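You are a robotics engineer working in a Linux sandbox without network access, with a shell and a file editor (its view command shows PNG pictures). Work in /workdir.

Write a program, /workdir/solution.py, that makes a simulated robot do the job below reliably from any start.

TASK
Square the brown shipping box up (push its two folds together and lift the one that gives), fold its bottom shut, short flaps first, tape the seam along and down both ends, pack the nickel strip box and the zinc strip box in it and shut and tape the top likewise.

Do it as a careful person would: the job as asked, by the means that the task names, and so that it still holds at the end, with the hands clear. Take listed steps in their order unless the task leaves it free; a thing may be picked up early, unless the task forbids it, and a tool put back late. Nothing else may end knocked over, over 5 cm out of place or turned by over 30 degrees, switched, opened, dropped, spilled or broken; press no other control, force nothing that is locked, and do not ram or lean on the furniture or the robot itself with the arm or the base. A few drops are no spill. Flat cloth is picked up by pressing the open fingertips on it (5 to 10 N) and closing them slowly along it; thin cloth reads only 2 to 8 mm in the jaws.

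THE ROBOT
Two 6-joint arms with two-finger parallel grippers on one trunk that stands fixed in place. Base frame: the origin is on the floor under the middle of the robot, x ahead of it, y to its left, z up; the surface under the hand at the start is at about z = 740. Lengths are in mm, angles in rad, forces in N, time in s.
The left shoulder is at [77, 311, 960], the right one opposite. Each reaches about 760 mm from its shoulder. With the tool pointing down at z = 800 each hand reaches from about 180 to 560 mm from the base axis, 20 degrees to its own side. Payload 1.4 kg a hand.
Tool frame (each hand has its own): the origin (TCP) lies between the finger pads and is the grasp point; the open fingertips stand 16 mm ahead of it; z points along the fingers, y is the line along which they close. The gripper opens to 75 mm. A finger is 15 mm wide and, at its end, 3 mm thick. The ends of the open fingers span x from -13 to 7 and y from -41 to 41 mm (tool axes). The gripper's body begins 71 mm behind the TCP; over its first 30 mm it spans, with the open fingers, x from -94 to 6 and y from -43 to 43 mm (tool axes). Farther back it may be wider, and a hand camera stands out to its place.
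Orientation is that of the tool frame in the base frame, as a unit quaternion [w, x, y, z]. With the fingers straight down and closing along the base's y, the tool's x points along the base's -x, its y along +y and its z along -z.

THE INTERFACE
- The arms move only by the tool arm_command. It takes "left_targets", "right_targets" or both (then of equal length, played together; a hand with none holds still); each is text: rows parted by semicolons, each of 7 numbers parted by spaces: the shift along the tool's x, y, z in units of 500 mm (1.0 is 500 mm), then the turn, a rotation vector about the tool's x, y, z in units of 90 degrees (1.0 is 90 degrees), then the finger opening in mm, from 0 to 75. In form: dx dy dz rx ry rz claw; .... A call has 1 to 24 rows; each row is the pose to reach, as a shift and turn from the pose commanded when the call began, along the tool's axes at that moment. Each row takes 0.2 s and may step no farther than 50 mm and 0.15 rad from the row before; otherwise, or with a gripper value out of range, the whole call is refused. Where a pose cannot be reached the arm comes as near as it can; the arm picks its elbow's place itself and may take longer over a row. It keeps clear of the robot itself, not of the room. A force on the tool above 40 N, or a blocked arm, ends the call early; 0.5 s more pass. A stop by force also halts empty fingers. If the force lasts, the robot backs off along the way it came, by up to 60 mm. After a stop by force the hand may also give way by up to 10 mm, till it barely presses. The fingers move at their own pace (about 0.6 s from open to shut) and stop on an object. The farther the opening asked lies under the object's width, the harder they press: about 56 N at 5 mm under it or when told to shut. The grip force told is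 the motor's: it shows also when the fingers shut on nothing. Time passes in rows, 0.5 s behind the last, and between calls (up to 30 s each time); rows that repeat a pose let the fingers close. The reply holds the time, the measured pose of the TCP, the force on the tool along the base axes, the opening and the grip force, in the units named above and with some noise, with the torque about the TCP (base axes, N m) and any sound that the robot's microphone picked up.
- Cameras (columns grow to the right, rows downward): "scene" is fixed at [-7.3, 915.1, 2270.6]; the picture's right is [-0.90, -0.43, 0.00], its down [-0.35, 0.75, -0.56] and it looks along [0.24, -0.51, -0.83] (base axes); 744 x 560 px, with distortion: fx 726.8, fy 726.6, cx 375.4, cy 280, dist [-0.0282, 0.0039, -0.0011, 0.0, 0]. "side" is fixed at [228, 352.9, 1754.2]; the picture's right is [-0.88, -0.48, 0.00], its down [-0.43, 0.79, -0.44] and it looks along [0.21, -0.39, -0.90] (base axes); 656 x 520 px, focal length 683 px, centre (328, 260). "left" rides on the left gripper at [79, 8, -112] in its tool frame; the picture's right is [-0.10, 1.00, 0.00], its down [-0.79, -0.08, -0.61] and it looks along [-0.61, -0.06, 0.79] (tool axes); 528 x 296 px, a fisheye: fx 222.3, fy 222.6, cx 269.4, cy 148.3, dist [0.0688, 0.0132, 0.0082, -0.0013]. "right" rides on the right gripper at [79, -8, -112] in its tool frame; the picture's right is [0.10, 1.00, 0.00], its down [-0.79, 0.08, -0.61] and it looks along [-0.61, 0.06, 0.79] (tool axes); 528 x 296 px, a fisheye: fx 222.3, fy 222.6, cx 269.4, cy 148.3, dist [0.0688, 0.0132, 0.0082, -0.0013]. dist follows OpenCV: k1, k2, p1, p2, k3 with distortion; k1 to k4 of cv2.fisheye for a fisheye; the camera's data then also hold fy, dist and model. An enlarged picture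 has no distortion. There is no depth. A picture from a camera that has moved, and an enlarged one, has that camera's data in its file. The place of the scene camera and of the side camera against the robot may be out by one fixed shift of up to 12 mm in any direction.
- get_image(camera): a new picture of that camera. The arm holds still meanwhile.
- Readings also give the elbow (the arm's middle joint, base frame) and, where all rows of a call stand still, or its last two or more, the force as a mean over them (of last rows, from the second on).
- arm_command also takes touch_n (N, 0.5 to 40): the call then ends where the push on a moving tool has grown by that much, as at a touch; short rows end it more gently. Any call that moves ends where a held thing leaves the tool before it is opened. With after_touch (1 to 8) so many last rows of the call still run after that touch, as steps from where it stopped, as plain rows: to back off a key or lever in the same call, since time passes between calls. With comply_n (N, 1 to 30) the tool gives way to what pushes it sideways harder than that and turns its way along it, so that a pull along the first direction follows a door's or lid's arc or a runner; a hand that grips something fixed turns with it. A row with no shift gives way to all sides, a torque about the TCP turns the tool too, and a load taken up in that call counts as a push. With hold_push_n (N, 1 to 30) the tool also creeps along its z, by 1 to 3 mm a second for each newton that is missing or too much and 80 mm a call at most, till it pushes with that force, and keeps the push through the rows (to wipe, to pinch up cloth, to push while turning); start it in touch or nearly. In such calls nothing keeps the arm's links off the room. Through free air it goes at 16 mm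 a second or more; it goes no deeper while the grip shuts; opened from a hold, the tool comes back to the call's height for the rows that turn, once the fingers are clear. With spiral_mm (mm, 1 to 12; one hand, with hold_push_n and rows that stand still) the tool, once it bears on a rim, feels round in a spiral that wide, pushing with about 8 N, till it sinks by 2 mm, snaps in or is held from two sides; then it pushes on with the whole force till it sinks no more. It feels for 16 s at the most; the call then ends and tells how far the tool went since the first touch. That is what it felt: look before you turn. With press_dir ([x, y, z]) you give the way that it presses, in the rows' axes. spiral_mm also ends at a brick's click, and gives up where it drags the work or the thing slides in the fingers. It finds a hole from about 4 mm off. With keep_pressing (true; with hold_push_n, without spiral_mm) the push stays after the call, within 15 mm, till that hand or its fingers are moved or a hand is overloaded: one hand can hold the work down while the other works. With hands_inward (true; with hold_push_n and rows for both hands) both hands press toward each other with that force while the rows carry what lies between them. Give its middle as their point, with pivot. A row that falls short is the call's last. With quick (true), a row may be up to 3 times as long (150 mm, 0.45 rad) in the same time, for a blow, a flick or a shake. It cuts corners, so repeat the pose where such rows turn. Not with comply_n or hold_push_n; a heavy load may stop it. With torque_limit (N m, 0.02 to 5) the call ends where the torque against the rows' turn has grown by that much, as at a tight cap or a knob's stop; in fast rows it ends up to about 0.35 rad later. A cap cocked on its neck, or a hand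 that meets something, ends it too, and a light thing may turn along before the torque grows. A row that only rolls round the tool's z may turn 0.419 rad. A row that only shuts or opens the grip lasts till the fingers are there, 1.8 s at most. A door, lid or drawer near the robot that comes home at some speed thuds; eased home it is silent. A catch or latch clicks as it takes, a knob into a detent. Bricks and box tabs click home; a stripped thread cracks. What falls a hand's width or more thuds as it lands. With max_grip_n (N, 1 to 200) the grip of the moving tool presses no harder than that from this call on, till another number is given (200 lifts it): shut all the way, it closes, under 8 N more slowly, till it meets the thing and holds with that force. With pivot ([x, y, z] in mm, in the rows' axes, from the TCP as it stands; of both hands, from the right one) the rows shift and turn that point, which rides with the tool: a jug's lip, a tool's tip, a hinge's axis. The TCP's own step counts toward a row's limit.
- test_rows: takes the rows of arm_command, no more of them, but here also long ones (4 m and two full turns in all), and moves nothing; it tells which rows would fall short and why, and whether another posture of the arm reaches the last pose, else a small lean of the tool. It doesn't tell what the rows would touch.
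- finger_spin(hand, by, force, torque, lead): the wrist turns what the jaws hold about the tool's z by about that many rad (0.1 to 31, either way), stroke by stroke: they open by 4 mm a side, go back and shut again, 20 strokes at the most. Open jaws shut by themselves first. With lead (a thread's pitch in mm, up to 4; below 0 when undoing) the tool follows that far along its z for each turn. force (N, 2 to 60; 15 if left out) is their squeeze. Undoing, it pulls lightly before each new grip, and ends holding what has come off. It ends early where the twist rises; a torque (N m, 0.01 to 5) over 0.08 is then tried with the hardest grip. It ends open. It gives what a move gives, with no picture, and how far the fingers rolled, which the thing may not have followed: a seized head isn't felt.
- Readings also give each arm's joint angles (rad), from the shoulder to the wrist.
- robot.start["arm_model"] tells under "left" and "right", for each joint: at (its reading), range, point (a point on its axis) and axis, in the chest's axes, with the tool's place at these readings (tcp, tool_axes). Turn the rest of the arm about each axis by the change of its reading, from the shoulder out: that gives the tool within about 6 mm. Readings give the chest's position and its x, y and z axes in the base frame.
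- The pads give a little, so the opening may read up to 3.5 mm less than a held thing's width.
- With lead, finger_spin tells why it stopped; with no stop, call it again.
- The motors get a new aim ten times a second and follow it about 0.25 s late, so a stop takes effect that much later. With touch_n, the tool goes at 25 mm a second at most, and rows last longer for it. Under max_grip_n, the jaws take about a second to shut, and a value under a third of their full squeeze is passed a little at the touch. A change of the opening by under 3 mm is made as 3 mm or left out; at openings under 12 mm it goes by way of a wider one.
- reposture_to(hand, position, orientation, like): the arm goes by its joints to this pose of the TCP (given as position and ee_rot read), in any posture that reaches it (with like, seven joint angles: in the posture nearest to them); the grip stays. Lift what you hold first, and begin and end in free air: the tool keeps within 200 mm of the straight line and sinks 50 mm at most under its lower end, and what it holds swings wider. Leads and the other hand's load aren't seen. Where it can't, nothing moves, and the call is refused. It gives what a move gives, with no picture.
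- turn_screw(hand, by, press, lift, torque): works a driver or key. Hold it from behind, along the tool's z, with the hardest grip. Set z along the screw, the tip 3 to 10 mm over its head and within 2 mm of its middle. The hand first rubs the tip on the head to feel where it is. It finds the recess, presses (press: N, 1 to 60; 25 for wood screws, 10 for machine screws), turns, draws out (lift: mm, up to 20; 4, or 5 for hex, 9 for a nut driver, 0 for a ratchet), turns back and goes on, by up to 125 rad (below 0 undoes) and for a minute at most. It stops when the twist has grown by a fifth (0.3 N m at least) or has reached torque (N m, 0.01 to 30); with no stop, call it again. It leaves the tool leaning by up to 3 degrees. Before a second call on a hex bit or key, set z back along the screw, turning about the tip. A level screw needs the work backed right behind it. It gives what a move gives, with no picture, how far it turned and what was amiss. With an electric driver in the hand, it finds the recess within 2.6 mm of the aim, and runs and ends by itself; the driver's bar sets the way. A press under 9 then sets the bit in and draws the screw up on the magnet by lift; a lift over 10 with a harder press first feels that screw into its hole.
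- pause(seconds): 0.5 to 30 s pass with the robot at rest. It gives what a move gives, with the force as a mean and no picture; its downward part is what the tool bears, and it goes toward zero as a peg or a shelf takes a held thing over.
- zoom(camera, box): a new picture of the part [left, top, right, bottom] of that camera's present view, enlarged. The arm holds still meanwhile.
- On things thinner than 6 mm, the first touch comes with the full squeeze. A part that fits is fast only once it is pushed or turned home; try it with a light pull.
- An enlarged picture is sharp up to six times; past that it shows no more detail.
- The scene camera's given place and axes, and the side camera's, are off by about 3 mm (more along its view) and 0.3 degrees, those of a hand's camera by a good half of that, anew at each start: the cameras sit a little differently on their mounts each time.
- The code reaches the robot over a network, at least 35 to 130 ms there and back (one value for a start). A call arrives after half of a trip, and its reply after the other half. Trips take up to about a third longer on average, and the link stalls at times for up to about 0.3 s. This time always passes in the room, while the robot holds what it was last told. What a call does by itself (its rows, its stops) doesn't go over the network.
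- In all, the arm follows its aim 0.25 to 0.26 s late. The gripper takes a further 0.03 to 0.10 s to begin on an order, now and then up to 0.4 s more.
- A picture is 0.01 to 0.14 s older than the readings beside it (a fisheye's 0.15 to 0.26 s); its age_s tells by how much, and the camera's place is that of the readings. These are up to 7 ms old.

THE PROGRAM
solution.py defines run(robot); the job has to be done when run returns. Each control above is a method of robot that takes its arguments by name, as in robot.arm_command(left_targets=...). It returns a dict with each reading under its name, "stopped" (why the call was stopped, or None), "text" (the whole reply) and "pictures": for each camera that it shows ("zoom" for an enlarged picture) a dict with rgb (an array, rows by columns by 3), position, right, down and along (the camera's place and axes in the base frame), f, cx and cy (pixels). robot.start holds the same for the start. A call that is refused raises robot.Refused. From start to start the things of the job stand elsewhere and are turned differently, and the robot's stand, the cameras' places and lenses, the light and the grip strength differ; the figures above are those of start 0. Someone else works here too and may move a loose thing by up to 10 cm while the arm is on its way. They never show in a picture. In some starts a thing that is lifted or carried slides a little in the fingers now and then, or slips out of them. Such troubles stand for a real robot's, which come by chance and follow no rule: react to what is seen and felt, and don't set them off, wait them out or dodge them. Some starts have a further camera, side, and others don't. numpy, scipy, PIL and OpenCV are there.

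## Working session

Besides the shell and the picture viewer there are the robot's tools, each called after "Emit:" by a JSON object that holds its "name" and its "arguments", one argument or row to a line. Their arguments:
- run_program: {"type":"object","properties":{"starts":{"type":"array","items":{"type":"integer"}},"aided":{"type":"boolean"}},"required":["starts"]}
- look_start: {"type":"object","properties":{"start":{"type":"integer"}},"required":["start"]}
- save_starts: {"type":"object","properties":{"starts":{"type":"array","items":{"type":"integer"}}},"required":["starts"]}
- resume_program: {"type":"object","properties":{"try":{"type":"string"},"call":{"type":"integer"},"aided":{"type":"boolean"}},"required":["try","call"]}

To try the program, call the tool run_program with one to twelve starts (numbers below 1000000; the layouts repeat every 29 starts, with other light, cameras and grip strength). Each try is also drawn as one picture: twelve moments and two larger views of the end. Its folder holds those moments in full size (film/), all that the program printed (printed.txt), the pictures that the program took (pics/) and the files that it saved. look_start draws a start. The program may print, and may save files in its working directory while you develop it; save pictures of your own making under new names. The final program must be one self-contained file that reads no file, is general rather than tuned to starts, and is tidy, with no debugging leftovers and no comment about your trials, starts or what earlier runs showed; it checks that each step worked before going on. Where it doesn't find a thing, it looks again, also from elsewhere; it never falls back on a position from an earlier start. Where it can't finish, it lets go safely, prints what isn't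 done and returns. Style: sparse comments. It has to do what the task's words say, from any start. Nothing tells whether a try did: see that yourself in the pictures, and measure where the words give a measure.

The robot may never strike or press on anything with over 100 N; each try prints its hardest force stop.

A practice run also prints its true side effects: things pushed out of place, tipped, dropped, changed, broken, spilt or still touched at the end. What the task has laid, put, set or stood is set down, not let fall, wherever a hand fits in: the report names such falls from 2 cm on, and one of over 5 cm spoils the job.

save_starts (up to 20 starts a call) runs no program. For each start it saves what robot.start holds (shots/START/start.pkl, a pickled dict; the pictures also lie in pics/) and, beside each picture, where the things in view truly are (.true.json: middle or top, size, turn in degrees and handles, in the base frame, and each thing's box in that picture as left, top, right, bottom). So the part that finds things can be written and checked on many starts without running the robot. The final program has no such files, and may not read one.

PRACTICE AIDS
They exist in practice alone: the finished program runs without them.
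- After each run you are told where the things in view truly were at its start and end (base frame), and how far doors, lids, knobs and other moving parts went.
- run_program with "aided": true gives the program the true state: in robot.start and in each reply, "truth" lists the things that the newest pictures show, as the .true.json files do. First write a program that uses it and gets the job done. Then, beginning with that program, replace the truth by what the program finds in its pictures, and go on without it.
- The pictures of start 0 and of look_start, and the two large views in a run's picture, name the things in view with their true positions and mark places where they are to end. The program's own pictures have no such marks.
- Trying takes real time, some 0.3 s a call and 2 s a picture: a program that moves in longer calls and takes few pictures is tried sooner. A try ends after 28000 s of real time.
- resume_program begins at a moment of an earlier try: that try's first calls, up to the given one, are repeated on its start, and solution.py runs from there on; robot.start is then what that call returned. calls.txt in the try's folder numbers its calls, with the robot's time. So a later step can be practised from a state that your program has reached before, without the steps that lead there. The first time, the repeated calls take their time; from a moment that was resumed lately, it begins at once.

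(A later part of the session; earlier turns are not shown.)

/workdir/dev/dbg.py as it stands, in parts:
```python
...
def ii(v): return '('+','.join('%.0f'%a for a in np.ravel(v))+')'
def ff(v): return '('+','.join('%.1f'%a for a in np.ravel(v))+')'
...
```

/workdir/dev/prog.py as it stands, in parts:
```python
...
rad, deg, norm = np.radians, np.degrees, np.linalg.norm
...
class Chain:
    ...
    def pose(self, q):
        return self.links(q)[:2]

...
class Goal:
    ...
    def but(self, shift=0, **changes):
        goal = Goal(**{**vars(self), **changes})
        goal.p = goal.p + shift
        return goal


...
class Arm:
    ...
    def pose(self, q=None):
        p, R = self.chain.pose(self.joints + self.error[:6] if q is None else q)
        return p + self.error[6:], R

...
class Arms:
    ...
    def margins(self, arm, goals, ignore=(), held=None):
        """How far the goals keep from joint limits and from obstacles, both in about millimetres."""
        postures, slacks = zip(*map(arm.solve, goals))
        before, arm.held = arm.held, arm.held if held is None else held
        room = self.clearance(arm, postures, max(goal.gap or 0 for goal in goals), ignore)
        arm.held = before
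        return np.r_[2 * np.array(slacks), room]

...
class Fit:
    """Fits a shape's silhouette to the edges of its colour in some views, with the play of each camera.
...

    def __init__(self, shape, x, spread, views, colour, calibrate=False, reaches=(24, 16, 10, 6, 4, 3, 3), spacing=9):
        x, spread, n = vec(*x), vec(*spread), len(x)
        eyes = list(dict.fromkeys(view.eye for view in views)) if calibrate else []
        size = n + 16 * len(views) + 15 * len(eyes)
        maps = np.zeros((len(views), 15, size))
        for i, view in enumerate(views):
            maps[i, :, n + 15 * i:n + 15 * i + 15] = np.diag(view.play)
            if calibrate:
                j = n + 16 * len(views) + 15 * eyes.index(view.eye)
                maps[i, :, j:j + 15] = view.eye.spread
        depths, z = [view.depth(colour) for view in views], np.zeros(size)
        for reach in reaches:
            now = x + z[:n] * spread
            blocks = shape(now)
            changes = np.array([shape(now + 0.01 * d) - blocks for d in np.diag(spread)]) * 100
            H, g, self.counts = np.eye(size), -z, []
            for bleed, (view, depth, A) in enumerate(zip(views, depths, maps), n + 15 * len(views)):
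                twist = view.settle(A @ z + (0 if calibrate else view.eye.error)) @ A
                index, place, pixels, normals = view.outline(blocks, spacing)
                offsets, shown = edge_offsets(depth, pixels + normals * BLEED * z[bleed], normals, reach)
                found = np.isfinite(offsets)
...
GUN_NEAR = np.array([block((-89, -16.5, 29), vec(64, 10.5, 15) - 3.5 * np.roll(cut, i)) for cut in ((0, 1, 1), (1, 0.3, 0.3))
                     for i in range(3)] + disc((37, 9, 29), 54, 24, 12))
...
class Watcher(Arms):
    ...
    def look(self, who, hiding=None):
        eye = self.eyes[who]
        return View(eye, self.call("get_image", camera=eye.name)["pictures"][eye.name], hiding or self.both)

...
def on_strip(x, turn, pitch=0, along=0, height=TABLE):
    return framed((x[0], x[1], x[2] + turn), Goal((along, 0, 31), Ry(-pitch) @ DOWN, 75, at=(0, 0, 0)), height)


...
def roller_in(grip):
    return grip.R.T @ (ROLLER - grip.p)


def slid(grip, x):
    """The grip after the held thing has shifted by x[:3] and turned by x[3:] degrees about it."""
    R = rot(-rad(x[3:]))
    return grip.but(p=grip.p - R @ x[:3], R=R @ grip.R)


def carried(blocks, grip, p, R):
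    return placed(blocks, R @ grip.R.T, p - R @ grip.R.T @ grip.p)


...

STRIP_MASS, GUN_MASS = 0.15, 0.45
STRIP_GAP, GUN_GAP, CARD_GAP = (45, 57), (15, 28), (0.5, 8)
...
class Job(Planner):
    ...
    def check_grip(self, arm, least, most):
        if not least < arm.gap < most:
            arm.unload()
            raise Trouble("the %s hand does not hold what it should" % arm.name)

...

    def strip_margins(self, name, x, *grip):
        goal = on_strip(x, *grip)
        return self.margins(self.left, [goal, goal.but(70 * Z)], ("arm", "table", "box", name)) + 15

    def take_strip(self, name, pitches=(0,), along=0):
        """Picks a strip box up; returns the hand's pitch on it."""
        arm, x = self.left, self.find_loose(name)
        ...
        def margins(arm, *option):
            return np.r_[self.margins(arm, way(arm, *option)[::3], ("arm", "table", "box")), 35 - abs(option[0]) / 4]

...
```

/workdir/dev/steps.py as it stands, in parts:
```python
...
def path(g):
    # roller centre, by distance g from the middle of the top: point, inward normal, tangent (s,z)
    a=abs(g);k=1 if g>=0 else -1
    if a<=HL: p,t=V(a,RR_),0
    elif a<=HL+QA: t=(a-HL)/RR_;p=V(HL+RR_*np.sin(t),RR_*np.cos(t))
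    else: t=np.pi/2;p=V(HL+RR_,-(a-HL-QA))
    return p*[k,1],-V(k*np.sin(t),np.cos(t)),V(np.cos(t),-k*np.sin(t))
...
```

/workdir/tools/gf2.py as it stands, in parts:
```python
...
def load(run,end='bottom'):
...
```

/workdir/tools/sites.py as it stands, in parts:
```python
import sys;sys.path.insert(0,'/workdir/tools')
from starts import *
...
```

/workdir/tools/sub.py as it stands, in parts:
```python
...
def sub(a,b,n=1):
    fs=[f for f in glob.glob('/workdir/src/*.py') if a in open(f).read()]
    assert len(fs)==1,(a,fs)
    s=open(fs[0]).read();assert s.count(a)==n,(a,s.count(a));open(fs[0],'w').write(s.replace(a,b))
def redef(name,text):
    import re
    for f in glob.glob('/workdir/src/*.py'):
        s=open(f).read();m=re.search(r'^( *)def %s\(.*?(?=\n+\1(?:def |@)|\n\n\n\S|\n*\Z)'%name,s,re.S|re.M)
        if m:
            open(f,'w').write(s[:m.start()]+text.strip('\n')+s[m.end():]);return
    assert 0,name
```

```bash
cd /workdir; sed -n 270,510p src/h_job.py
```

```text
        go([(66, -25, 35), (62, -10, 35)], step=15)
        go([(60, 0, 35), (60, 15, 35, 2), (60, 30, 35, 3), (60, 45, 35, 3.5), (60, 60, 35, 4)], step=8)
        go([(56, 75, 30, 4), (56, 90, 30, 4), (52, 105, 22, 5), (52, 123, 22, 5), (52, 140, 22, 5)], step=8)
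        self.log("short", *[to_local(frame, arm.point(), RIM[end]) for arm in self.both])
        self.wait(60)
        go([(52, angle, 25) for angle in (120, 100, 80, 60, 30)] + [(100, 0, 25)], step=15)

    def fold_long(self, end):
        """Shuts the long flaps and leaves the left fingertip holding both; returns the place of the seam."""
        left, right = self.both
        x, height = lengthwise(self.place_standing(end, end, self.sealing_margins, (78, 0))), RIM[end]

        def go(poses, **options):
            self.move({arm: framed(x, [on_long(arm.side, *p) for p in poses], height) for arm in self.both}, **options)

        def tips():
            return vec(*(to_local(x, arm.point(), height)[1] for arm in self.both))

        self.meet({arm: framed(x, on_long(arm.side, 95, -35), height) for arm in self.both})
        go([(68, -25), (64, -10)], step=15)
        go([(62, 0), (62, 15, 5), (62, 22, 7)], step=6, hold=3)
        self.log("long", tips())
        if np.ptp(tips()) > 104:  # the long flaps have met the short ones, which give way slowly
            go([(60, 20, 12)], step=6, hold=3)
            for i in range(60):
                if np.ptp(tips()) < 90:
                    break
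                self.wait(4)
            self.log("waited", i * 4, tips())
        go([(60, 35, 7), (58, 45, 7), (55, 60, 6), (52, 75, 6), (50, 90, 7)], step=6)
        self.wait(30)
        self.log("shut", *[to_local(x, arm.point(), height) for arm in self.both])
        if max(arm.point()[2] for arm in self.both) > height + 15:
            raise Trouble("the long flaps do not go down")
        x = np.r_[from_local(x, tips().mean() * Y)[:2], x[2]]
        self.move({left: framed(x, [on_long(1, 54, 70), on_long(1, 54, 45), holding(-70, 10, 62), holding(-70, -9, 52)], height)}, step=15)
        self.move({left: framed(x, [holding(-70, -9, 30), holding(-70, -9, 10, 4), holding(-70, -9, 0, 9)], height)}, step=8, hold=2)
        self.move({left: left.goal.but(force=-13 * Z), right: [right.goal.but(force=0 * Z), framed(x, on_long(-1, 70, 45), height)]}, step=15)
        self.places["box"], self.obstacles["box"], self.box_shape = x, shut_box(x, end), partial(shut_box, end=end)
        self.log("held", to_local(x, left.point(), height))

    def grasp_gun(self, x, lean, lift):
        arm, grip = self.right, on_handle(lean)
        goal = framed(x, grip)
        self.travel(arm, goal.but(-75 * goal.R[:, 2]), hold=2)
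        fit = self.fit_loose("gun", [self.look(arm), self.look("scene")], x)
        if not fit.good or norm(fit.x[:2] - x[:2]) > 12:
            raise Trouble("the gun has been moved")
        self.move({arm: framed(fit.x, grip)}, step=15, hold=2)
        self.log("at gun", arm.lag())
        self.grip(arm, 0)
        self.check_grip(arm, *GUN_GAP)
        self.gun_home = fit.x if self.gun_home is None else self.gun_home
        self.grasp, self.handle, self.seated, self.places["gun"] = grip, grip, None, fit.x
        self.watch_grip()
        self.log("seated", self.seen)
        arm.mass, arm.mass_at, arm.held = GUN_MASS, grip.R.T @ (ROLLER + (-110, 55, 0) - grip.p), in_hand(GUN, grip)
        del self.obstacles["gun"]
        self.move({arm: arm.goal.but(lift * Z)}, step=15, hold=2)
        self.check_grip(arm, *GUN_GAP)

    def shift_gun(self, x, place):
        self.grasp_gun(x, best_of(range(-6, 31, 3), lambda lean: [self.gun_margins(p, lean) for p in (x, place)]), 20)
        self.lay_gun(place)

    def take_gun(self, lean):
        """Takes the gun by its handle, after laying it farther out if the hand has no room to lean."""
        def margins(place):
            return [self.gun_margins(place, lean), self.room(on_table(GUN, place), ("gun", "shelf")) + 10,
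                    self.support(place, (60, 50)) + 20, 55 - norm(place - x) / 8]

        x = self.find_loose("gun")
        if self.gun_margins(x, lean).min() < 28:
            self.shift_gun(x, best_of([x + (dx, dy, 0) for dx in range(-100, 181, 20) for dy in (-40, 0, 40)], margins))
            x = self.find_loose("gun")
        self.grasp_gun(x, lean, 120)

    def lay_gun(self, x):
        arm, goal = self.right, framed(x, self.handle)
        if arm.goal.tcp[2] > TABLE + 100:
            self.travel(arm, goal.but(110 * Z, gap=0))
        self.set_down(arm, goal, *GUN_GAP)
        self.note("gun", x)
        self.move({arm: arm.goal.but(-70 * goal.R[:, 2], force=0 * Z)}, step=15)

    def return_gun(self):
        for _ in range(3):
            x = self.find_loose("gun")
            if norm(x[:2] - self.gun_home[:2]) < 25 and abs(wrap(x[2] - self.gun_home[2])) < 12:
                return
            self.shift_gun(x, self.gun_home)
        raise Trouble("the gun is not back in its place")

    def watch_grip(self):
        """Sees from the hand's camera how far the gun has slid since it was taken."""
        arm = self.right
        self.check_grip(arm, *GUN_GAP)
        view, pose = self.look(arm, [arm]), arm.pose()
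        view.play, view.mount = 0 * view.play, view.eye.mount
        fit = Fit(lambda x: carried(GUN_NEAR, slid(self.grasp, x), *pose), np.zeros(6), (4, 2, 4, 0.5, 3, 1.2), [view], "gun",
                  reaches=(24, 12, 8, 6, 4, 3, 2), spacing=2)
        if fit.score > 0.7 and fit.matched > 50:
            self.seated = fit.x if self.seated is None else self.seated
            now = slid(self.grasp, fit.x - self.seated)
            if norm(roller_in(now) - roller_in(self.handle)) > 4.5:
                self.handle = now
        self.seen = fit.score, fit.x

    def watch_box(self):
        """Sees from the fixed camera whether the box has been dragged."""
        view = self.look("scene")
        view.play = 0 * view.play
        fit = Fit(self.box_shape, self.places["box"], (5, 5, 1.2), [view], "card", reaches=(8, 6, 4, 3, 3))
        if fit.score > 0.45 and fit.matched > 30:
            self.places["box"] = fit.x

    def tape(self, end, depth):
        """Rolls the gun up the far wall, along the seam and down the near wall, and cuts the tape."""
        left, right = self.both
        height, last, aside = RIM[end], CORNER + depth, False
        pull, side, offset = 1, 0, np.zeros(3)

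        def roller():
            return to_local(self.places["box"], right.point(roller_in(self.handle)), height) - offset

        def on_box(goals):
            return framed(self.places["box"], goals, height)

        def eased(goal):
            turned = [goal.but(R=goal.R @ Ry(-angle)) for angle in np.arange(0, 6, 0.5)]
            return max(turned, key=lambda goal: min(right.solve(goal)[1], 8))

        def go(goal, **options):
            self.move({right: eased(on_box(goal.but(offset + side * Y)))}, **options)

        self.travel(right, eased(on_box(taping(self.handle, -CORNER, 25).but(40 * Z))), hold=2)
        self.watch_grip()
        self.watch_box()
        go(taping(self.handle, -CORNER, 15), step=12)
        go(taping(self.handle, -last, 10), step=12, hold=2)
        self.watch_grip()
        for out, force in ((8, 0), (4, 1)):
            side -= 0.8 * roller()[1]
            go(taping(self.handle, -last, out).but(force=-force * X), step=4, hold=2)
        self.log("roller", roller(), side, self.probe(height))
        go(taping(self.handle, -last).but(force=-4 * X), step=4, hold=2)
        self.sounds = ""
        for i in range(170):
            if i % 6 == 5 or abs(roller()[1]) > 8:
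                self.watch_grip()
                self.watch_box()
            on, normal, _ = track(way_of(roller()))
            offset = np.clip(offset + 0.6 * normal * ((roller() - on) @ normal), -11, 11)
            p = roller()
            way, side = way_of(p), np.clip(side - 0.2 * p[1], -10, 10)
            self.trace(i, way, p[1], offset @ normal, pull, height)
            if way >= last - 1 or "snap" in self.sounds:
                break
            if way > -75 and not aside:
                aside, pull = True, 0.5
                go(taping(self.handle, way).but(force=-7 * Z))
                self.move({left: on_box([holding(-70, -9, 0), holding(-70, 0, 25), holding(-50, 50, 25), holding(0, 50, 15),
                                         holding(0, 50, 0, 14)])}, step=15)
                continue
            _, normal, tangent = track(way + np.interp(way, (-95, -80), (-9, 2)))  # the flaps' ends stand proud of the wall
            press = np.interp(abs(way), (75, 90, CORNER + 4, CORNER + 14), (6.5, 3, 3, 4)) - 0.7 * max(0, pull - 2.3)
            goal = taping(self.handle, way, steer=np.clip(0.7 * p[1], -4, 4))
            go(goal.but(4 * tangent, force=press * normal + pull * tangent), step=7, hold=0)
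            behind = 4 - (roller() - p) @ tangent
            pull = np.clip(pull + np.clip(behind * (0.1 if behind > 0 else 0.2), -2, 0.4), -0.5, 6)
        for slope in range(40, 70, 4):
            if "snap" not in self.sounds:
                go(taping(self.handle, way, slope=slope).but(force=(3, 0, -1)))
                self.log("cut", slope, roller(), self.sounds[-10:])
        go(taping(self.handle, way, 22, slope=48), step=8)
        go(taping(self.handle, CORNER, 25, slope=48).but(70 * Z), step=15)
        self.move({left: [left.goal.but(force=0 * Z), left.goal.but(50 * Z, force=0 * Z)]})
        if way < last - 12:
            raise Trouble("the tape does not reach down the near end")

    def probe(self, *a):
        pass

    trace = probe

    def turn_over(self):
        """Lifts the box between two fingertips low on its walls, so that it swings over, and sets it down."""
        x = lengthwise(self.find_box(partial(shut_box, end="bottom"), [self.places["box"]], (15, 15, 6)))
        site, below = self.sites["landing"], 84
        start, half, bias = RIM["bottom"] + 2 - below, 73, np.zeros(3)

        def goals(place, z, out=0, squeeze=9):
            return {arm: framed(place, pinching(arm.side, -8, 0, half + out, squeeze), z).but(bias * arm.side) for arm in self.both}

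        def span():
            return norm(self.left.point(self.left.goal.at) - self.right.point(self.right.goal.at))

        self.meet(goals(x, start + 110, 45, 0))
        self.move(goals(x, start, 25, 0), step=20)
        self.move(goals(x, start, 5, 0), step=10)
        self.move(goals(x, start, -5, 0), step=4)
        self.move(goals(x, start, -5), hold=2)
        half = span() / 2
        x = np.r_[x[:2] + np.mean([arm.lag() @ Rz(x[2])[:, 1] for arm in self.both]) * Rz(x[2])[:2, 1], x[2]]
        self.log("pinch", half, x)
        radius, over = np.hypot(110, below), site - (52, 0, 0)
        way = [(*x, start), (*x, 935), (*over, 935), (*over, TABLE + radius * cos(20))]
        way += [(*(over + radius * (sin(a) - sin(20)) * X), TABLE - 2 + radius * cos(a)) for a in (35, 45, 52.6)]
        for a, b in zip(np.array(way), np.array(way[1:])):
            count = pieces(norm(b - a) / 16)
            for *place, z in np.linspace(a, b, count + 1)[1:]:
                self.move(goals(place, z), step=8, turn=0.07, hold=0)
                uneven, across = (self.left.lag() - self.right.lag()) / 2 + bias, Rz(place[2])[:, 1]
                bias = np.clip(bias - 0.6 * (uneven - across * (uneven @ across)), -25, 25)
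                if span() < 2 * half - 15:
                    raise Trouble("the box has slipped from the fingers")
            self.log("swing", b, span() - 2 * half, bias)
        self.move(goals(place, z, 0, 0), step=5)
        self.move(goals(place, z, 25, 0), step=5)
        self.move(goals(place, z + 130, 50, 0))
        self.places["box"] = site

    def pack(self, name, along):
        arm, x = self.left, self.find_standing("top")
        if not self.within_reach(name):
            self.stow(name, self.obstacles["box"])
        self.take_strip(name, along=OFF_CENTRE)
        place = np.r_[from_local(lengthwise(x), along * X)[:2], x[2]]
        goal = best_of([on_strip(place, turn, 0, OFF_CENTRE, TABLE + 2 * CARD).but(gap=0) for turn in (90, -90)],
                       lambda goal: self.margins(arm, [goal, goal.but(180 * Z)], ("table", *MOVABLE)))
        self.log("pack", self.margins(arm, [goal, goal.but(180 * Z)], ("table", *MOVABLE)), goal.R[:, 0])
        self.meet({arm: goal.but(175 * Z)})
        self.check_grip(arm, *STRIP_GAP)
        self.firm_up(arm)
        self.move({arm: goal.but(60 * Z, force=arm.goal.force)}, step=15)
        self.set_down(arm, goal, *STRIP_GAP, gap=60)
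        self.move({arm: arm.goal.but(150 * Z, force=0 * Z)}, step=15)
```

```bash
cd /workdir; cat dev/dbg.py; for f in tools/sol.sh tools/mk.sh tools/l.sh tools/from.sh tools/sub.py; do echo "--- $f"; cat $f; done; ls; ls runs 2>/dev/null | tail -5; df -h . | tail -1
```

```text
import sys,os,pickle,glob,json,time
sys.path.insert(0,'/workdir/dev')
from prog import *
import prog
np.set_printoptions(precision=2,suppress=True,linewidth=170)
def ii(v): return '('+','.join('%.0f'%a for a in np.ravel(v))+')'
def ff(v): return '('+','.join('%.1f'%a for a in np.ravel(v))+')'
def rgbof(v):
    g=1/np.maximum(np.exp(v.chroma).max(2),1)*v.light
    return np.clip(np.dstack([np.exp(v.chroma[...,1])*g,g,np.exp(v.chroma[...,0])*g])*1.25,0,255).astype(np.uint8)
def draw(v,blocks=None,colour='card',s=1,text=''):
    im=rgbof(v);im[~v.clear]=im[~v.clear]//2+np.uint8([50,0,0]);im=cv2.resize(im,None,fx=s,fy=s,interpolation=cv2.INTER_CUBIC)
    if blocks is not None:
        _,_,px,n=v.outline(blocks,9);o,sh=edge_offsets(v.depth(colour),px,n,3)
        for p,e,k in zip(px,o,sh): cv2.circle(im,tuple(np.int32(np.clip((p+.5)*s-.5,-1e4,1e4)*8)),8,(0,255,0) if abs(e)<2 else (0,0,255) if k else (255,255,0),-1,cv2.LINE_AA,3)
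    cv2.putText(im,text,(4,14),0,.5,(0,255,255));return im
def sheet(ims,cols=3,path='/workdir/view/b.png',w=528,h=296):
    ims=[cv2.resize(i,(int(i.shape[1]*h/i.shape[0]),h),interpolation=cv2.INTER_AREA) for i in ims];ims=[np.pad(i[:,:w],((0,0),(0,max(0,w-i.shape[1])),(0,0))) for i in ims]
    ims+=[ims[0]*0]*(-len(ims)%cols);cv2.imwrite(path,np.vstack([np.hstack(ims[i:i+cols]) for i in range(0,len(ims),cols)]))
def things(s):
    T={}
    for f in glob.glob('/workdir/shots/%d/pics/*.true.json'%s): T.update({t['name'].replace('brown shipping ',''):t for t in json.load(open(f))['things']})
    return T
DRY=bool(os.environ.get('DRY'))
def quiet():
    if not DRY: sys.stdout=open('log.txt','w',buffering=1)
def armstr(a):
    return '%s%s e%s g%.0f'%(a.name[0].upper(),ii(a.point(a.goal.at)),ii(a.lag()),a.gap)
def fmt(a):
    if isinstance(a,(float,np.floating)): return '%.2f'%a if abs(a)<3 else '%.1f'%a
    if isinstance(a,np.ndarray): return ff(a)
    if isinstance(a,(list,tuple)): return '['+' '.join(map(fmt,a))+']'
    return str(a)
Base=getattr(prog,'Job',Watcher)
class Dev(Base):
    n=0;verbose=False
    def __init__(s,robot):
        s.truth={};s.took(robot.start);super().__init__(robot)
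    def took(s,r):
        for t in r.get('truth',[]): s.truth[t['name'].replace('brown shipping ','')]=t
    def call(s,control,**k):
        s.n+=1;r=super().call(control,**k);s.took(r)
        if r.get('heard') not in(None,'','rip') or r.get('stopped'): print(s.n,'**',r.get('heard') or '',r.get('stopped') or '')
        for k_,v in r.items():
            if 'reach' in k_: print(s.n,'**',repr(k_),str(v)[:120])
        return r
    def log(s,*a): print(s.n,*map(fmt,a))
    def move(s,paths,**k):
        for a,p in paths.items():
            for g in([p] if isinstance(p,Goal) else p):
                sl=a.solve(g)[1]
                if sl<-1: print('  ! slack %.0f'%sl,a.name,ii(g.p),ii(deg(a.solve(g)[0])));break
        super().move(paths,**k)
        if s.verbose: print(s.n,*[armstr(a) for a in paths])
    def save(s,name):
        if DRY: return
        d={k:v for k,v in s.__dict__.items() if k!='robot'};pickle.dump(d,open('ck_%s.pkl'%name,'wb'));print('CHECKPOINT',name,s.n)
def restore(robot,run,name):
    j=Dev.__new__(Dev);j.__dict__=pickle.load(open(glob.glob('/workdir/runs/%s*/ck_%s.pkl'%(run,name))[0],'rb'));j.robot=robot
    if DRY: robot.attach(j)
    return j
def tbox(s):
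    T=s.truth;g=lambda n:('%.0f'%T['box '+n]['now']) if 'box '+n in T and 'now' in T['box '+n] else '-'
    b=T.get('box',{})
    return 'T front%s yaw %s tilt %s shear %s B %s T %s'%(ii(b.get('centre',[])),b.get('yaw'),b.get('tilt'),g('left wall'),'/'.join(g(k+' bottom flap') for k in('left','right','front','back')),'/'.join(g(k+' top flap') for k in('left','right','front','back')))
def _fb(s,*a,**k):
    try: return Base.find_box(s,*a,**k)
    finally: print('    ',tbox(s))
def _fit(s,shape,x,spread,views):
    f=Base.fit_box(s,shape,x,spread,views)
    if not DRY: sheet([draw(v,f.blocks,text='%d %.2f'%(s.n,f.score)) for v in views],3,'fit_%04d_%d.jpg'%(s.n,f.good))
    return f
Dev.find_box=_fb;Dev.fit_box=_fit
def stages(j,*steps):
    for name,f in steps:
        try: f()
        except Trouble as e: print('TROUBLE',name,e,tbox(j));j.save('fail');return False
        except Exception:
            import traceback;print('TROUBLE CRASH',traceback.format_exc()[-700:]);j.save('fail');return False
        j.save(name)
    return True
def trueroller(s):
    from scipy.optimize import least_squares
    g=s.truth['red tape gun'];C=vec(*g['centre']);H=vec(*g['handles'][0])-C;G0=s.right.pose()[1]@s.handle.R.T
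    def res(w):
        G=rot(w)@G0;y=rad(g['yaw'])
        return np.r_[G@vec(-94,-17,0)-H,100*(G[2,2]-cos(g['tilt'])),100*(G[1,0]*np.cos(y)-G[0,0]*np.sin(y)),2*w]
    w=least_squares(res,np.zeros(3)).x;G=rot(w)@G0
    return C+G@vec(141.5,-50.5,0),G,deg(G0.T@w)
def trueclosed(s):
    t=s.truth['box'];u=Rz(t['yaw'])@X;v=np.cross(Z,u);c=vec(*t['centre'])
    k=np.sign(v@(vec(*s.truth['box back wall']['centre'])-c));c=c+72*k*v;return vec(c[0],c[1],wrap(t['yaw'],180))
def _probe(s,height):
    P,G,w=trueroller(s);b=trueclosed(s);x=s.places['box']
    return 'true%s turn%s box%s seen%s'%(ii(to_local(b,P,height)),ff(w),ii(b-x),fmt(s.seen))
Dev.probe=_probe

def plan(j):
    j.survey();j.plan_sites();print({k:ii(v) for k,v in j.sites.items()})
def STEPS(j):
    def seal(e): return [('short '+e,lambda:j.fold_short(e)),('long '+e,lambda:j.fold_long(e)),('gun '+e,lambda:j.attempt(j.take_gun,j.sites[e][3],arms=[j.right])),('tape '+e,lambda:j.tape(e,j.sites[e][4])),('lay '+e,lambda:j.lay_gun(j.places['gun']))]
    return [('survey',lambda:plan(j)),('flat',lambda:j.attempt(j.place_flat)),('square',j.square_up),('stand',j.stand_up),*seal('bottom'),('over',j.turn_over),('nickel',lambda:j.attempt(j.pack,'nickel',33)),('zinc',lambda:j.attempt(j.pack,'zinc',-33)),*seal('top'),('home',j.return_gun),('park',j.park)]
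def go(robot,run=None,after=None,until=None):
    quiet();j=restore(robot,run,after) if run else Dev(robot);S=STEPS(j);N=[n for n,_ in S]
    stages(j,*S[N.index(after)+1 if run else 0:N.index(until)+1 if until else None]);return j
def _probe(s,height):
    P,G,w=trueroller(s);b=trueclosed(s);x=s.places['box'];t=to_local(b,P,height);r=to_local(x,s.right.point(roller_in(s.handle)),height);r0=to_local(x,s.right.point(roller_in(s.grasp)),height)
    return 'true%s err%s raw%s box%s seen %.1f %s'%(ii(t),ii(r-t),ii(r0-t),ii(b-x),s.seen[0],ff(s.seen[1][[0,2,4,5]]))
Dev.probe=_probe
def _trace(s,i,way,y,sunk,pull,height):
    s.tr=(s.tr if i%6 else [])+['%.0f/%.0f/%.0f:%.1f'%(way,y,sunk,pull)]
    if i%6==5: print(s.n,*s.tr,s.probe(height))
Dev.trace=_trace
def _mlog(s,v):
    m=v.eye.mount;d=np.r_[v.mount[0]-m[0],deg(rotvec(m[1].T@v.mount[1]))]
    if norm(d)>.3: print('   mount',ff(d))
Dev.mlog=_mlog
def _trace(s,i,way,y,sunk,pull,height):
    s.tr=(s.tr if i%6 else [])+['%.0f/%.0f:%.1f'%(way,y,pull)]
    if i%6==5: print(s.n,*s.tr,'o%.0f'%sunk,s.probe(height))
Dev.trace=_trace
--- tools/sol.sh
#!/bin/bash
# writes the dev stub: args of go()
cd /workdir; tools/mk.sh; printf 'import sys;sys.path.insert(0,"/workdir/dev")\nfrom dbg import *\ndef run(robot):\n    go(robot,%s)\n' "$1" > solution.py
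--- tools/mk.sh
#!/bin/bash
cd /workdir; cat src/*.py > dev/prog.py
--- tools/l.sh
#!/bin/bash
# logs of the last run (all starts): [grep pattern] [max lines per start] [skip]
cd /workdir; n=${RUN:-$(ls -d runs/*/ | sort -V | tail -1 | sed 's#runs/##; s/_.*//')}
for d in $(ls -d runs/${n}_* | sort -V); do echo "== $d"; grep -E "${1:-.}" $d/log.txt | tail -n +${3:-1} | sed 's/\.0\b//g; s/-0\b/0/g' | cut -c1-${W:-200} | head -${2:-40}; done
--- tools/from.sh
#!/bin/bash
# logs of the last run from a checkpoint on: checkpoint [exclude pattern] [max]
cd /workdir; n=${RUN:-$(ls -d runs/*/ | sort -V | tail -1 | sed 's#runs/##; s/_.*//')}
for d in $(ls -d runs/${n}_* | sort -V); do echo "== $d"; (if grep -q "CHECKPOINT $1" $d/log.txt; then sed -n "/CHECKPOINT $1/,\$p" $d/log.txt; else tail -${TAIL:-12} $d/log.txt; fi) | grep -vE "${2:-^[0-9]+ (confirm|gun|zinc|nickel) }" | sed 's/\.0\b//g; s/-0\b/0/g' | cut -c1-${W:-170} | head -${3:-70}; done
--- tools/sub.py
import glob
def sub(a,b,n=1):
    fs=[f for f in glob.glob('/workdir/src/*.py') if a in open(f).read()]
    assert len(fs)==1,(a,fs)
    s=open(fs[0]).read();assert s.count(a)==n,(a,s.count(a));open(fs[0],'w').write(s.replace(a,b))
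def redef(name,text):
    import re
    for f in glob.glob('/workdir/src/*.py'):
        s=open(f).read();m=re.search(r'^( *)def %s\(.*?(?=\n+\1(?:def |@)|\n\n\n\S|\n*\Z)'%name,s,re.S|re.M)
        if m:
            open(f,'w').write(s[:m.start()]+text.strip('\n')+s[m.end():]);return
    assert 0,name
dev
old
pics
runs
shots
solution.py
src
start0
tools
view
075_start3
076_start1
076_start3
077_start1
077_start3
/dev/vda        252G  3.4G   78G   5% /
```

```bash
cd /workdir; cat tools/gf2.py; W=230 RUN=077 tools/from.sh "gun bottom" "^[0-9]+ (confirm) " 75 | head -150
```

```text
import sys;sys.path.insert(0,'/workdir/dev')
from dbg import *
def load(run,end='bottom'):
    j=Dev.__new__(Dev);j.__dict__=pickle.load(open('/workdir/runs/%s/ck_gun %s.pkl'%(run,end),'rb'))
    F=sorted(glob.glob('/workdir/runs/%s/pics/*_right.png'%run),key=lambda f:int(os.path.basename(f).split('_')[0]))
    a=j.right;p0,R0=a.chain.pose(a.joints);V=[]
    m=j.eyes[a].mount if hasattr(j.eyes[a],'mount') else (vec(79,-8,-112),aim(vec(-.61,.06,.79),vec(.1,1,0)))
    for f in F:
        d=json.load(open(f[:-4]+'.json'));d['rgb']=cv2.imread(f)[...,::-1]
        d.update(position=p0+R0@m[0],along=R0@m[1][:,2],right=R0@m[1][:,0]);j.eyes[a].mount=m;v=View(j.eyes[a],d,[a]);v.play=v.play*0
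        if np.nanmean(v.depth('red')[10:60,260:320]>0)>.6: V.append(v)
    return j,V
if __name__=='__main__':
  ims=[]
  for run in sys.argv[1:]:
    j,V=load(run);pose=j.right.pose();print(run,ff(V[0].mount[0]),ff(j.eyes[j.right].error[9:12]),V[0].mount[1][:,2])
    for i,v in enumerate(V[:12:2]):
        fit=Fit(lambda x:carried(GUN_NEAR,slid(j.grasp,x),*pose),np.zeros(6),(4,1,4,.5,3,1.2),[v],'gun',reaches=(24,12,8,6,4,3,2),spacing=2)
        print('%.2f'%fit.score,fit.matched,ff(fit.x),ff(j.grasp.R@(roller_in(slid(j.grasp,fit.x))-roller_in(j.grasp))))
        if i in(0,4): ims.append(draw(v,fit.blocks,'gun',2)[:460,440:800])
  cv2.imwrite('/workdir/view/b.png',np.hstack(ims[:4]))
== runs/077_start1
CHECKPOINT gun bottom 238
247 roller (119,0.3,-55.5) 1.13 true(114,-1,-57) err(5,1,1) raw(5,1,1) box(0,4,0) seen 0.6 (1.4,-6.9,3.6,0.3)
255 -177/3:1 -176/2:1.3 -175/3:1.6 -171/3:1.6 -163/4:0.8 -160/2:0.8 o2 true(117,1,-38) err(-3,1,1) raw(-3,1,1) box(0,3,0) seen 0.8 (1.9,-3.8,1.4,0.3)
263 -159/3:1.2 -158/2:1.4 -157/2:1.8 -154/2:1.8 -150/3:1.9 -148/0:2 o2 true(116,-2,-26) err(-2,2,1) raw(-2,2,1) box(0,3,0) seen 0.6 (0.5,-6,3.2,0.3)
273 -138/4:0.8 -137/-2:1.2 -130/4:0.6 -129/-4:0.8 -118/9:0.5 -113/-7:0.5 o2 true(106,-2,15) err(3,-5,-7) raw(3,-5,-7) box(0,3,0) seen 0.6 (0.1,-6.6,3.7,0.5)
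282 -112/-1:0.3 -104/-4:0.5 -76/2:0.5 -69/-5:0.5 -68/-5:0.5 -59/-2:0.5 o5 true(56,0,13) err(2,-2,-5) raw(2,-2,-5) box(0,3,0) seen 0.7 (3,-6.8,3.5,0.1)
290 -60/-3:0.1 -58/-2:0.2 -59/-4:0.6 -56/-1:0.6 -55/-3:1 -47/1:0.2 o6 true(45,3,13) err(1,-3,-4) raw(1,-3,-4) box(0,2,0) seen 0.7 (1.3,-6.4,3.4,0.3)
298 -46/-1:0.5 -42/0:0.4 -41/0:0.8 -39/-1:0.9 -33/1:0.6 -31/9:0.7 o6 true(27,4,13) err(3,5,-5) raw(3,-4,-5) box(0,2,0) seen 0.7 (3.2,-6.8,3.5,0.1)
306 -25/3:0.4 -14/2:0.5 -10/-1:0.5 -5/-1:0.5 -2/-2:0.3 1/-3:0.2 o8 true(-3,-10,13) err(2,7,-7) raw(1,-3,-6) box(0,2,0) seen 0.7 (3.5,-7,3.7,0.1)
314 2/-4:0 4/-3:0.2 5/-3:0.5 7/-2:0.8 9/-1:0.9 14/1:0.8 o7 true(-17,-3,14) err(3,4,-7) raw(2,-5,-6) box(0,2,0) seen 0.7 (2.1,-7.1,3.6,0.6)
322 19/1:0.6 23/1:0.5 28/1:0.4 34/0:0 39/0:0.3 43/0:0.4 o9 true(-46,-5,14) err(1,4,-9) raw(1,-5,-8) box(1,1,0) seen 0.6 (3.5,-7.6,3.4,0.3)
330 46/0:0.2 49/-1:0.1 51/0:0.1 53/-2:0.2 60/0:0.3 61/-2:0 o9 true(-66,-8,14) err(4,5,-9) raw(3,-4,-8) box(0,1,0) seen 0.7 (1.9,-7.1,3.7,0.3)
338 67/0:0.4 68/-2:0.1 73/0:0.3 74/-3:0 80/2:0.5 77/-3:0.1 o11 true(-82,-8,13) err(4,5,-10) raw(3,-5,-9) box(1,1,0) seen 0.7 (0.8,-6.9,3.8,0.3)
348 86/7:0.5 83/-2:0.1 98/10:0.5 95/-4:0.1 132/-4:0.5 134/-4:0.3 o5 true(-116,-3,-12) err(8,-1,-10) raw(7,-10,-9) box(1,1,0) seen 0.6 (2.5,-6.1,3.6,0.4)
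356 139/0:0.5 139/5:0.1 137/3:0.3 144/-2:0.3 151/-1:0.5 158/0:0.5 o10 true(-116,-3,-33) err(11,3,-13) raw(6,-7,-9) box(1,1,0) seen 0.7 (8.6,-6.5,3.6,0.2)
362 cut 40 (-114.6,0.7,-47.5) pripriprip
363 cut 44 (-116.1,-1.4,-49.9) pripriprip
364 ** snap 
364 cut 48 (-116.4,0.7,-49.7) ripripsnap
CHECKPOINT tape bottom 367
371 down (5.7,-3.3,4) (1.5,0.1,0)
CHECKPOINT lay bottom 374
381 box (383.7,-123,7.2) 0.81 345 (1.1,0.9,1.1)
     T front(375,-48,856) yaw -173 tilt 90 shear 89 B 90/90/90/90 T 0/0/2/0
390 pinch 69.1 (383.6,-121.7,7.2)
398 swing (383.6,-121.7,7.2,935) 1.79 (0.6,0.1,2.5)
403 swing (333,-61.6,0,935) 3.7 (-1.8,0.1,0.4)
408 swing (333,-61.6,0,870.1) 2.45 (0.3,0.1,0.6)
411 swing (365,-61.6,0,851.4) 2.37 (1.3,0.1,1.4)
413 swing (383.5,-61.6,0,835.9) 1.55 (1.7,0.1,1)
415 swing (395.6,-61.6,0,822.1) 1.07 (4.8,0.1,1.5)
CHECKPOINT over 418
425 box (366.2,-61.7,-1.7,90.4,0.7,-2.7,1.2,2.1) 0.88 255 (1.1,1,0.8)
     T front(366,12,787) yaw -2 tilt 90 shear 89 B 90/90/90/90 T 0/0/1/0
428 nickel (226.3,148.2,93.7) 1.00 70
430 nickel (227.4,148.6,93.6) 1.00 75
431 ** 'left hand out of reach, approached as far as the arm can' row 2 (row 2: the arm would meet the robot's body; short by 9 mm and 0 rad)
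432 retry the left hand does not hold what it should
441 box (366.5,-60.5,-1.6,90.4,0,-3.2,0.7,2.3) 0.88 261 (0.7,0.9,0.8)
     T front(366,12,787) yaw -2 tilt 90 shear 89 B 90/90/90/90 T 0/0/1/0
444 nickel (226.4,148.2,94) 1.00 68
446 nickel (225.9,150.3,93.3) 0.95 60
447 ** 'left hand out of reach, approached as far as the arm can' row 3 (row 3: the arm would meet the robot's body; short by 12 mm and 0 rad)
448 retry the left hand does not hold what it should
457 box (366.5,-61,-1.6,90.4,0.1,-3.1,0.6,2.6) 0.88 263 (0.9,1.1,0.9)
     T front(366,12,787) yaw -2 tilt 90 shear 89 B 90/90/90/90 T 0/0/1/0
460 nickel (226.7,148.2,93.9) 1.00 67
462 nickel (225.9,150.3,93.3) 0.95 60
463 ** 'left hand out of reach, approached as far as the arm can' row 3 (row 3: the arm would meet the robot's body; short by 11 mm and 0 rad)
TROUBLE nickel the left hand does not hold what it should T front(366,12,787) yaw -2 tilt 90 shear 89 B 90/90/90/90 T 0/0/1/0
CHECKPOINT fail 464
== runs/077_start3
CHECKPOINT gun bottom 215
224 roller (117.8,0.3,-52.2) -1.81 true(115,2,-54) err(3,-2,1) raw(3,-2,1) box(1,2,-1) seen 0.9 (0.2,0.3,0.3,0.4)
232 -177/0:1 -177/1:1.4 -177/1:1.8 -177/3:2.2 -174/3:2.3 -167/3:1.7 o2 true(115,2,-44) err(-1,1,-1) raw(-1,1,-1) box(1,2,-1) seen 0.9 (0.4,0.6,0.2,0.4)
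240 -163/4:1.7 -158/2:1.4 -154/2:1.4 -151/1:1.5 -145/-1:1.2 -143/-4:1.3 o5 true(114,-2,-19) err(-5,-1,-2) raw(-2,1,0) box(1,2,-1) seen 0.9 (0.2,0.2,0.3,0.5)
248 -139/-1:1.2 -139/-3:1.6 -134/2:1.3 -132/-2:1.5 -123/3:0.6 -116/0:0.2 o5 true(109,2,7) err(-3,-3,-1) raw(0,0,1) box(1,2,-1) seen 0.9 (0.7,0.6,0.3,0.7)
256 -114/-2:0.4 -114/-3:0.8 -114/-3:1.2 -113/-2:1.5 -113/-3:1.9 -113/-2:2.1 o4 true(107,-2,13) err(-1,0,-3) raw(3,3,-1) box(0,2,-1) seen 0.9 (0.6,0.3,0.3,0.6)
262 ** snap, rip 
265 ** snap 
TROUBLE tape bottom the tape does not reach down the near end T front(400,-98,856) yaw 176 tilt 90 shear 89 B 90/90/90/90 T 0/0/1/0
CHECKPOINT fail 266
```

```bash
cd /workdir; mkdir -p old/c10; cp -r src dev/dbg.py old/c10/; cat > /tmp/e.py <<'EOF'
import sys;sys.path.insert(0,'/workdir/tools')
from sub import *
sub("STRIP_MASS, GUN_MASS = 0.15, 0.45","STRIP_MASS, GUN_MASS = 0.15, 0.5")
redef('strip_margins','''
    def strip_margins(self, name, x, *grip):
        goals = [on_strip(x, *grip).but(lift * Z) for lift in (0, 35, 70)]
        return np.r_[self.margins(self.left, goals, ("arm", "table", "box", name)) + 15,
                     self.margins(self.left, goals, {"arm", *self.obstacles} - {"shelf"})[len(goals):] - 5]
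''')
redef('watch_grip','''
    def watch_grip(self):
        """Sees from the hand's camera how far the gun has slid since it was taken."""
        def fit(x, *reaches):
            return Fit(lambda x: carried(GUN_NEAR, slid(self.grasp, x), *arm.pose()), x, (4, 2, 4, 0.5, 3, 1.2), [view], "gun",
                       reaches=(*reaches, 4, 3, 2), spacing=2)

        arm = self.right
        self.check_grip(arm, *GUN_GAP)
        view = self.look(arm, [arm])
        view.play, view.mount = 0 * view.play, view.eye.mount
        fits = [fit(self.slide)]
        if fits[0].score < 0.85:
            fits += [fit(self.slide + (0, 0, z, 0, turn, 0), 10, 6) for z in (0, -6, 6) for turn in (0, -4, 4)]
        best = max(fits, key=lambda f: f.score + 0.08 * (f is fits[0]))
        self.seen = best.score, best.x
        if best.score > 0.78 and best.matched > 50:
            self.slide, self.seated = best.x, best.x if self.seated is None else self.seated
            now = slid(self.grasp, self.slide - self.seated)
            if norm(roller_in(now) - roller_in(self.handle)) > 4.5:
                self.handle = now
''')
sub("self.grasp, self.handle, self.seated, self.places[\"gun\"] = grip, grip, None, fit.x","self.grasp, self.handle, self.slide, self.seated, self.places[\"gun\"] = grip, grip, np.zeros(6), None, fit.x")
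EOF
python3 /tmp/e.py; tools/mk.sh
cat > tools/gf3.py <<'EOF'
import sys;sys.path.insert(0,'/workdir/tools')
from gf2 import *
for run in sys.argv[1:]:
    j,V=load(run);j.seated=None;j.slide=np.zeros(6);j.handle=j.grasp;print(run,len(V))
    for v in V:
        j.look=lambda *a:v;t=time.process_time();j.watch_grip()
        print(' %.2f'%j.seen[0],ff(j.seen[1]),ii(j.grasp.R@(roller_in(j.handle)-roller_in(j.grasp))),'%.1fs'%(time.process_time()-t))
EOF
python3 tools/gf3.py 077_start1 076_start3 | head -60
```

```text
077_start1 19
 0.43 (0.3,2.9,6.4,0.0,-3.7,-1.5) (0,0,0) 4.3s
 0.88 (3.4,2.5,-4.2,-0.4,2.0,0.0) (0,0,0) 4.4s
 0.88 (6.5,2.6,-4.1,-0.7,1.5,0.5) (0,0,0) 0.3s
 0.86 (7.8,2.6,-4.6,-0.8,1.7,0.6) (5,2,1) 0.3s
 0.85 (8.3,2.3,-4.5,-1.1,1.7,0.7) (5,2,1) 0.3s
 0.80 (7.9,2.4,-4.4,-1.0,1.8,0.8) (5,2,1) 4.2s
 0.81 (7.6,2.3,-5.0,-1.2,2.1,0.8) (5,2,1) 4.3s
 0.84 (7.8,2.1,-4.6,-1.6,1.9,0.7) (5,2,1) 4.4s
 0.88 (6.3,2.0,-3.7,-1.7,1.2,0.6) (5,2,1) 4.4s
 0.85 (6.9,2.0,-4.1,-1.9,1.5,0.6) (5,2,1) 0.3s
 0.87 (6.1,2.0,-3.4,-2.0,1.2,0.7) (5,2,1) 0.3s
 0.83 (7.2,2.0,-4.2,-2.1,1.7,0.6) (5,2,1) 4.5s
 0.84 (9.1,2.0,-4.4,-2.4,1.7,0.7) (5,2,1) 4.3s
 0.78 (12.0,2.6,-4.7,-2.7,1.5,1.0) (9,4,3) 4.2s
 0.69 (12.4,2.8,-4.4,-3.1,1.4,1.3) (9,4,3) 4.2s
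 0.73 (12.1,2.7,-3.8,-3.4,1.4,1.4) (9,4,3) 4.1s
 0.69 (12.0,2.4,-4.0,-3.1,1.5,1.0) (9,4,3) 4.1s
 0.75 (11.7,2.7,-4.0,-2.8,1.6,0.9) (9,4,3) 4.1s
 0.87 (12.5,2.4,-4.3,-3.1,1.7,0.5) (9,4,3) 0.3s
076_start3 17
 0.89 (-0.2,-3.3,-2.4,-0.2,0.1,-0.5) (0,0,0) 3.7s
 0.95 (-0.4,-3.4,-1.1,-0.4,-0.2,-0.5) (0,0,0) 0.2s
 0.91 (-0.4,-3.6,-1.4,-0.6,-0.1,-0.7) (0,0,0) 0.2s
 0.95 (-0.4,-3.7,-1.1,-0.9,-0.3,-0.7) (0,0,0) 0.2s
 0.92 (-0.4,-3.3,-0.7,-1.0,-0.5,-0.3) (0,0,0) 0.2s
 0.92 (-0.6,-3.6,-0.6,-1.2,-0.5,-0.5) (0,0,0) 0.2s
 0.94 (-0.0,-3.4,-1.0,-1.3,-0.6,-0.5) (0,0,0) 0.2s
 0.91 (0.3,-3.4,-1.1,-1.5,-0.7,-0.5) (0,0,5) 0.2s
 0.92 (0.2,-3.5,-0.8,-1.7,-0.9,-0.5) (0,0,5) 0.2s
 0.90 (0.4,-3.4,-0.9,-1.8,-0.9,-0.6) (0,0,5) 0.2s
 0.89 (0.8,-3.7,-0.7,-2.0,-1.1,-0.7) (0,0,5) 0.2s
 0.86 (1.0,-3.7,-1.1,-2.2,-1.1,-0.8) (0,0,5) 0.2s
 0.79 (1.6,-3.6,-1.4,-2.3,-1.1,-0.8) (0,0,5) 3.8s
 0.76 (1.1,-3.4,-1.1,-2.2,-0.9,-0.4) (0,0,5) 3.9s
 0.79 (1.9,-3.2,-1.4,-2.2,-0.9,-0.3) (0,0,5) 3.8s
 0.90 (0.2,-3.4,-0.7,-2.1,-0.3,-0.5) (0,0,5) 0.2s
 0.87 (0.9,-3.4,-0.6,-2.1,-0.4,-0.7) (0,0,5) 0.2s
```

```bash
cd /workdir; cat > /tmp/e.py <<'EOF'
import sys;sys.path.insert(0,'/workdir/tools')
from sub import *
sub("reaches=(24, 16, 10, 6, 4, 3, 3), spacing=9):","reaches=(24, 16, 10, 6, 4, 3, 3), spacing=9, start=None):")
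sub("""        for reach in reaches:
""","""        z[:n] = 0 if start is None else (start - x) / spread
        for reach in reaches:
""")
sub("""            return Fit(lambda x: carried(GUN_NEAR, slid(self.grasp, x), *arm.pose()), x, (4, 2, 4, 0.5, 3, 1.2), [view], "gun",
                       reaches=(*reaches, 4, 3, 2), spacing=2)""","""            return Fit(lambda x: carried(GUN_NEAR, slid(self.grasp, x), *arm.pose()), np.zeros(6), (4, 2, 4, 0.5, 3, 1.2), [view],
                       "gun", reaches=(*reaches, 4, 3, 2), spacing=2, start=start)""")
sub("def fit(x, *reaches):","def fit(start, *reaches):")
sub("""        if fits[0].score < 0.85:
            fits += [fit(self.slide + (0, 0, z, 0, turn, 0), 10, 6) for z in (0, -6, 6) for turn in (0, -4, 4)]""",
"""        if fits[0].score < 0.8:
            fits += [fit(self.slide + (0, 0, z, 0, turn, 0), 12, 8, 6) for z, turn in ((0, 0), (-6, 4), (6, -4), (6, 4), (-6, -4))]""")
EOF
python3 /tmp/e.py; tools/mk.sh; python3 tools/gf3.py 077_start1 076_start3 076_start1| head -60
```

```text
077_start1 19
 0.44 (6.4,2.9,-13.6,0.4,-9.6,-1.5) (0,0,0) 2.9s
 0.89 (2.0,2.3,-3.6,-0.5,1.5,-0.1) (0,0,0) 3.0s
 0.88 (4.2,2.3,-3.8,-0.3,1.2,0.2) (0,0,0) 0.3s
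 0.90 (4.5,2.2,-4.0,-0.2,1.6,0.1) (0,0,0) 0.3s
 0.86 (4.1,1.7,-3.7,-0.4,1.2,0.1) (0,0,0) 0.3s
 0.87 (4.7,1.9,-3.9,-0.3,1.5,0.3) (0,0,0) 0.3s
 0.84 (4.2,1.9,-4.4,-0.5,1.8,0.3) (0,0,0) 0.3s
 0.86 (4.2,1.7,-4.2,-0.5,1.7,0.2) (0,0,0) 0.3s
 0.85 (3.5,1.8,-4.2,-0.3,1.6,0.2) (0,0,0) 0.3s
 0.86 (3.1,1.7,-3.9,-0.4,1.5,0.1) (0,0,0) 0.3s
 0.87 (4.1,2.0,-3.6,-0.3,1.3,0.3) (0,0,0) 0.3s
 0.83 (3.7,1.7,-4.1,-0.4,1.6,0.0) (0,0,0) 0.3s
 0.82 (4.8,1.6,-4.1,-0.5,1.5,-0.0) (0,0,0) 0.3s
 0.80 (5.7,1.8,-4.2,-0.4,1.2,0.0) (0,0,0) 0.3s
 0.79 (4.1,1.6,-3.9,-0.3,1.0,-0.1) (0,0,0) 3.0s
 0.77 (3.0,1.4,-3.1,-0.4,1.0,-0.1) (0,0,0) 2.9s
 0.76 (2.6,0.9,-2.5,-0.3,0.4,-0.6) (0,0,0) 3.0s
 0.85 (4.0,1.7,-3.2,-0.4,1.5,-0.2) (0,0,0) 0.3s
 0.83 (5.2,1.5,-3.6,-0.6,1.7,-0.5) (0,0,0) 0.3s
076_start3 17
 0.92 (-0.3,-3.3,-2.4,-0.1,0.3,-0.5) (0,0,0) 2.9s
 0.95 (-0.4,-3.4,-1.1,-0.3,-0.1,-0.5) (0,0,0) 0.3s
 0.92 (-0.4,-3.5,-1.5,-0.3,-0.1,-0.7) (0,0,0) 0.3s
 0.95 (-0.3,-3.5,-1.3,-0.3,-0.2,-0.7) (0,0,0) 0.3s
 0.90 (-0.4,-3.2,-1.0,-0.3,-0.2,-0.4) (0,0,0) 0.3s
 0.94 (-0.5,-3.4,-1.0,-0.3,-0.2,-0.5) (0,0,0) 0.2s
 0.95 (-0.0,-3.3,-1.4,-0.2,-0.4,-0.6) (0,0,0) 0.2s
 0.93 (0.3,-3.2,-1.5,-0.3,-0.4,-0.6) (0,0,0) 0.2s
 0.93 (0.3,-3.3,-1.4,-0.3,-0.4,-0.7) (0,0,0) 0.2s
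 0.90 (0.7,-3.1,-1.5,-0.4,-0.6,-0.7) (0,0,0) 0.2s
 0.88 (0.7,-3.5,-1.4,-0.4,-0.7,-0.9) (1,-2,4) 0.2s
 0.85 (1.1,-3.4,-1.9,-0.3,-0.6,-1.0) (1,-2,4) 0.2s
 0.80 (1.4,-3.4,-2.4,-0.2,-0.6,-1.1) (1,-2,4) 0.2s
 0.79 (2.1,-2.9,-2.8,-0.1,-0.3,-0.7) (1,-2,4) 2.7s
 0.83 (2.4,-2.8,-2.9,-0.0,-0.2,-0.6) (1,-2,4) 0.3s
 0.92 (1.6,-3.0,-2.1,-0.1,0.6,-0.6) (2,0,-1) 0.3s
 0.84 (0.4,-3.3,-1.4,-0.2,0.2,-1.0) (2,0,-1) 0.3s
076_start1 9
 0.89 (0.9,1.0,-2.2,-0.3,0.2,-0.5) (0,0,0) 0.2s
 0.92 (0.7,0.9,-2.3,-0.3,0.2,-0.7) (0,0,0) 0.2s
 0.87 (0.7,0.7,-2.5,-0.3,0.2,-0.6) (0,0,0) 0.2s
 0.86 (0.6,0.7,-2.3,-0.3,0.3,-0.4) (0,0,0) 0.3s
 0.94 (0.3,0.7,-2.3,-0.3,0.2,-0.3) (0,0,0) 0.3s
 0.92 (0.2,0.8,-2.1,-0.3,0.3,-0.2) (0,0,0) 0.2s
 0.89 (0.4,0.8,-2.8,-0.3,0.3,-0.4) (0,0,0) 0.3s
 0.87 (0.2,0.9,-2.7,-0.3,0.3,-0.4) (0,0,0) 0.3s
 0.88 (0.3,0.8,-2.6,-0.3,0.3,-0.5) (0,0,0) 0.2s
```

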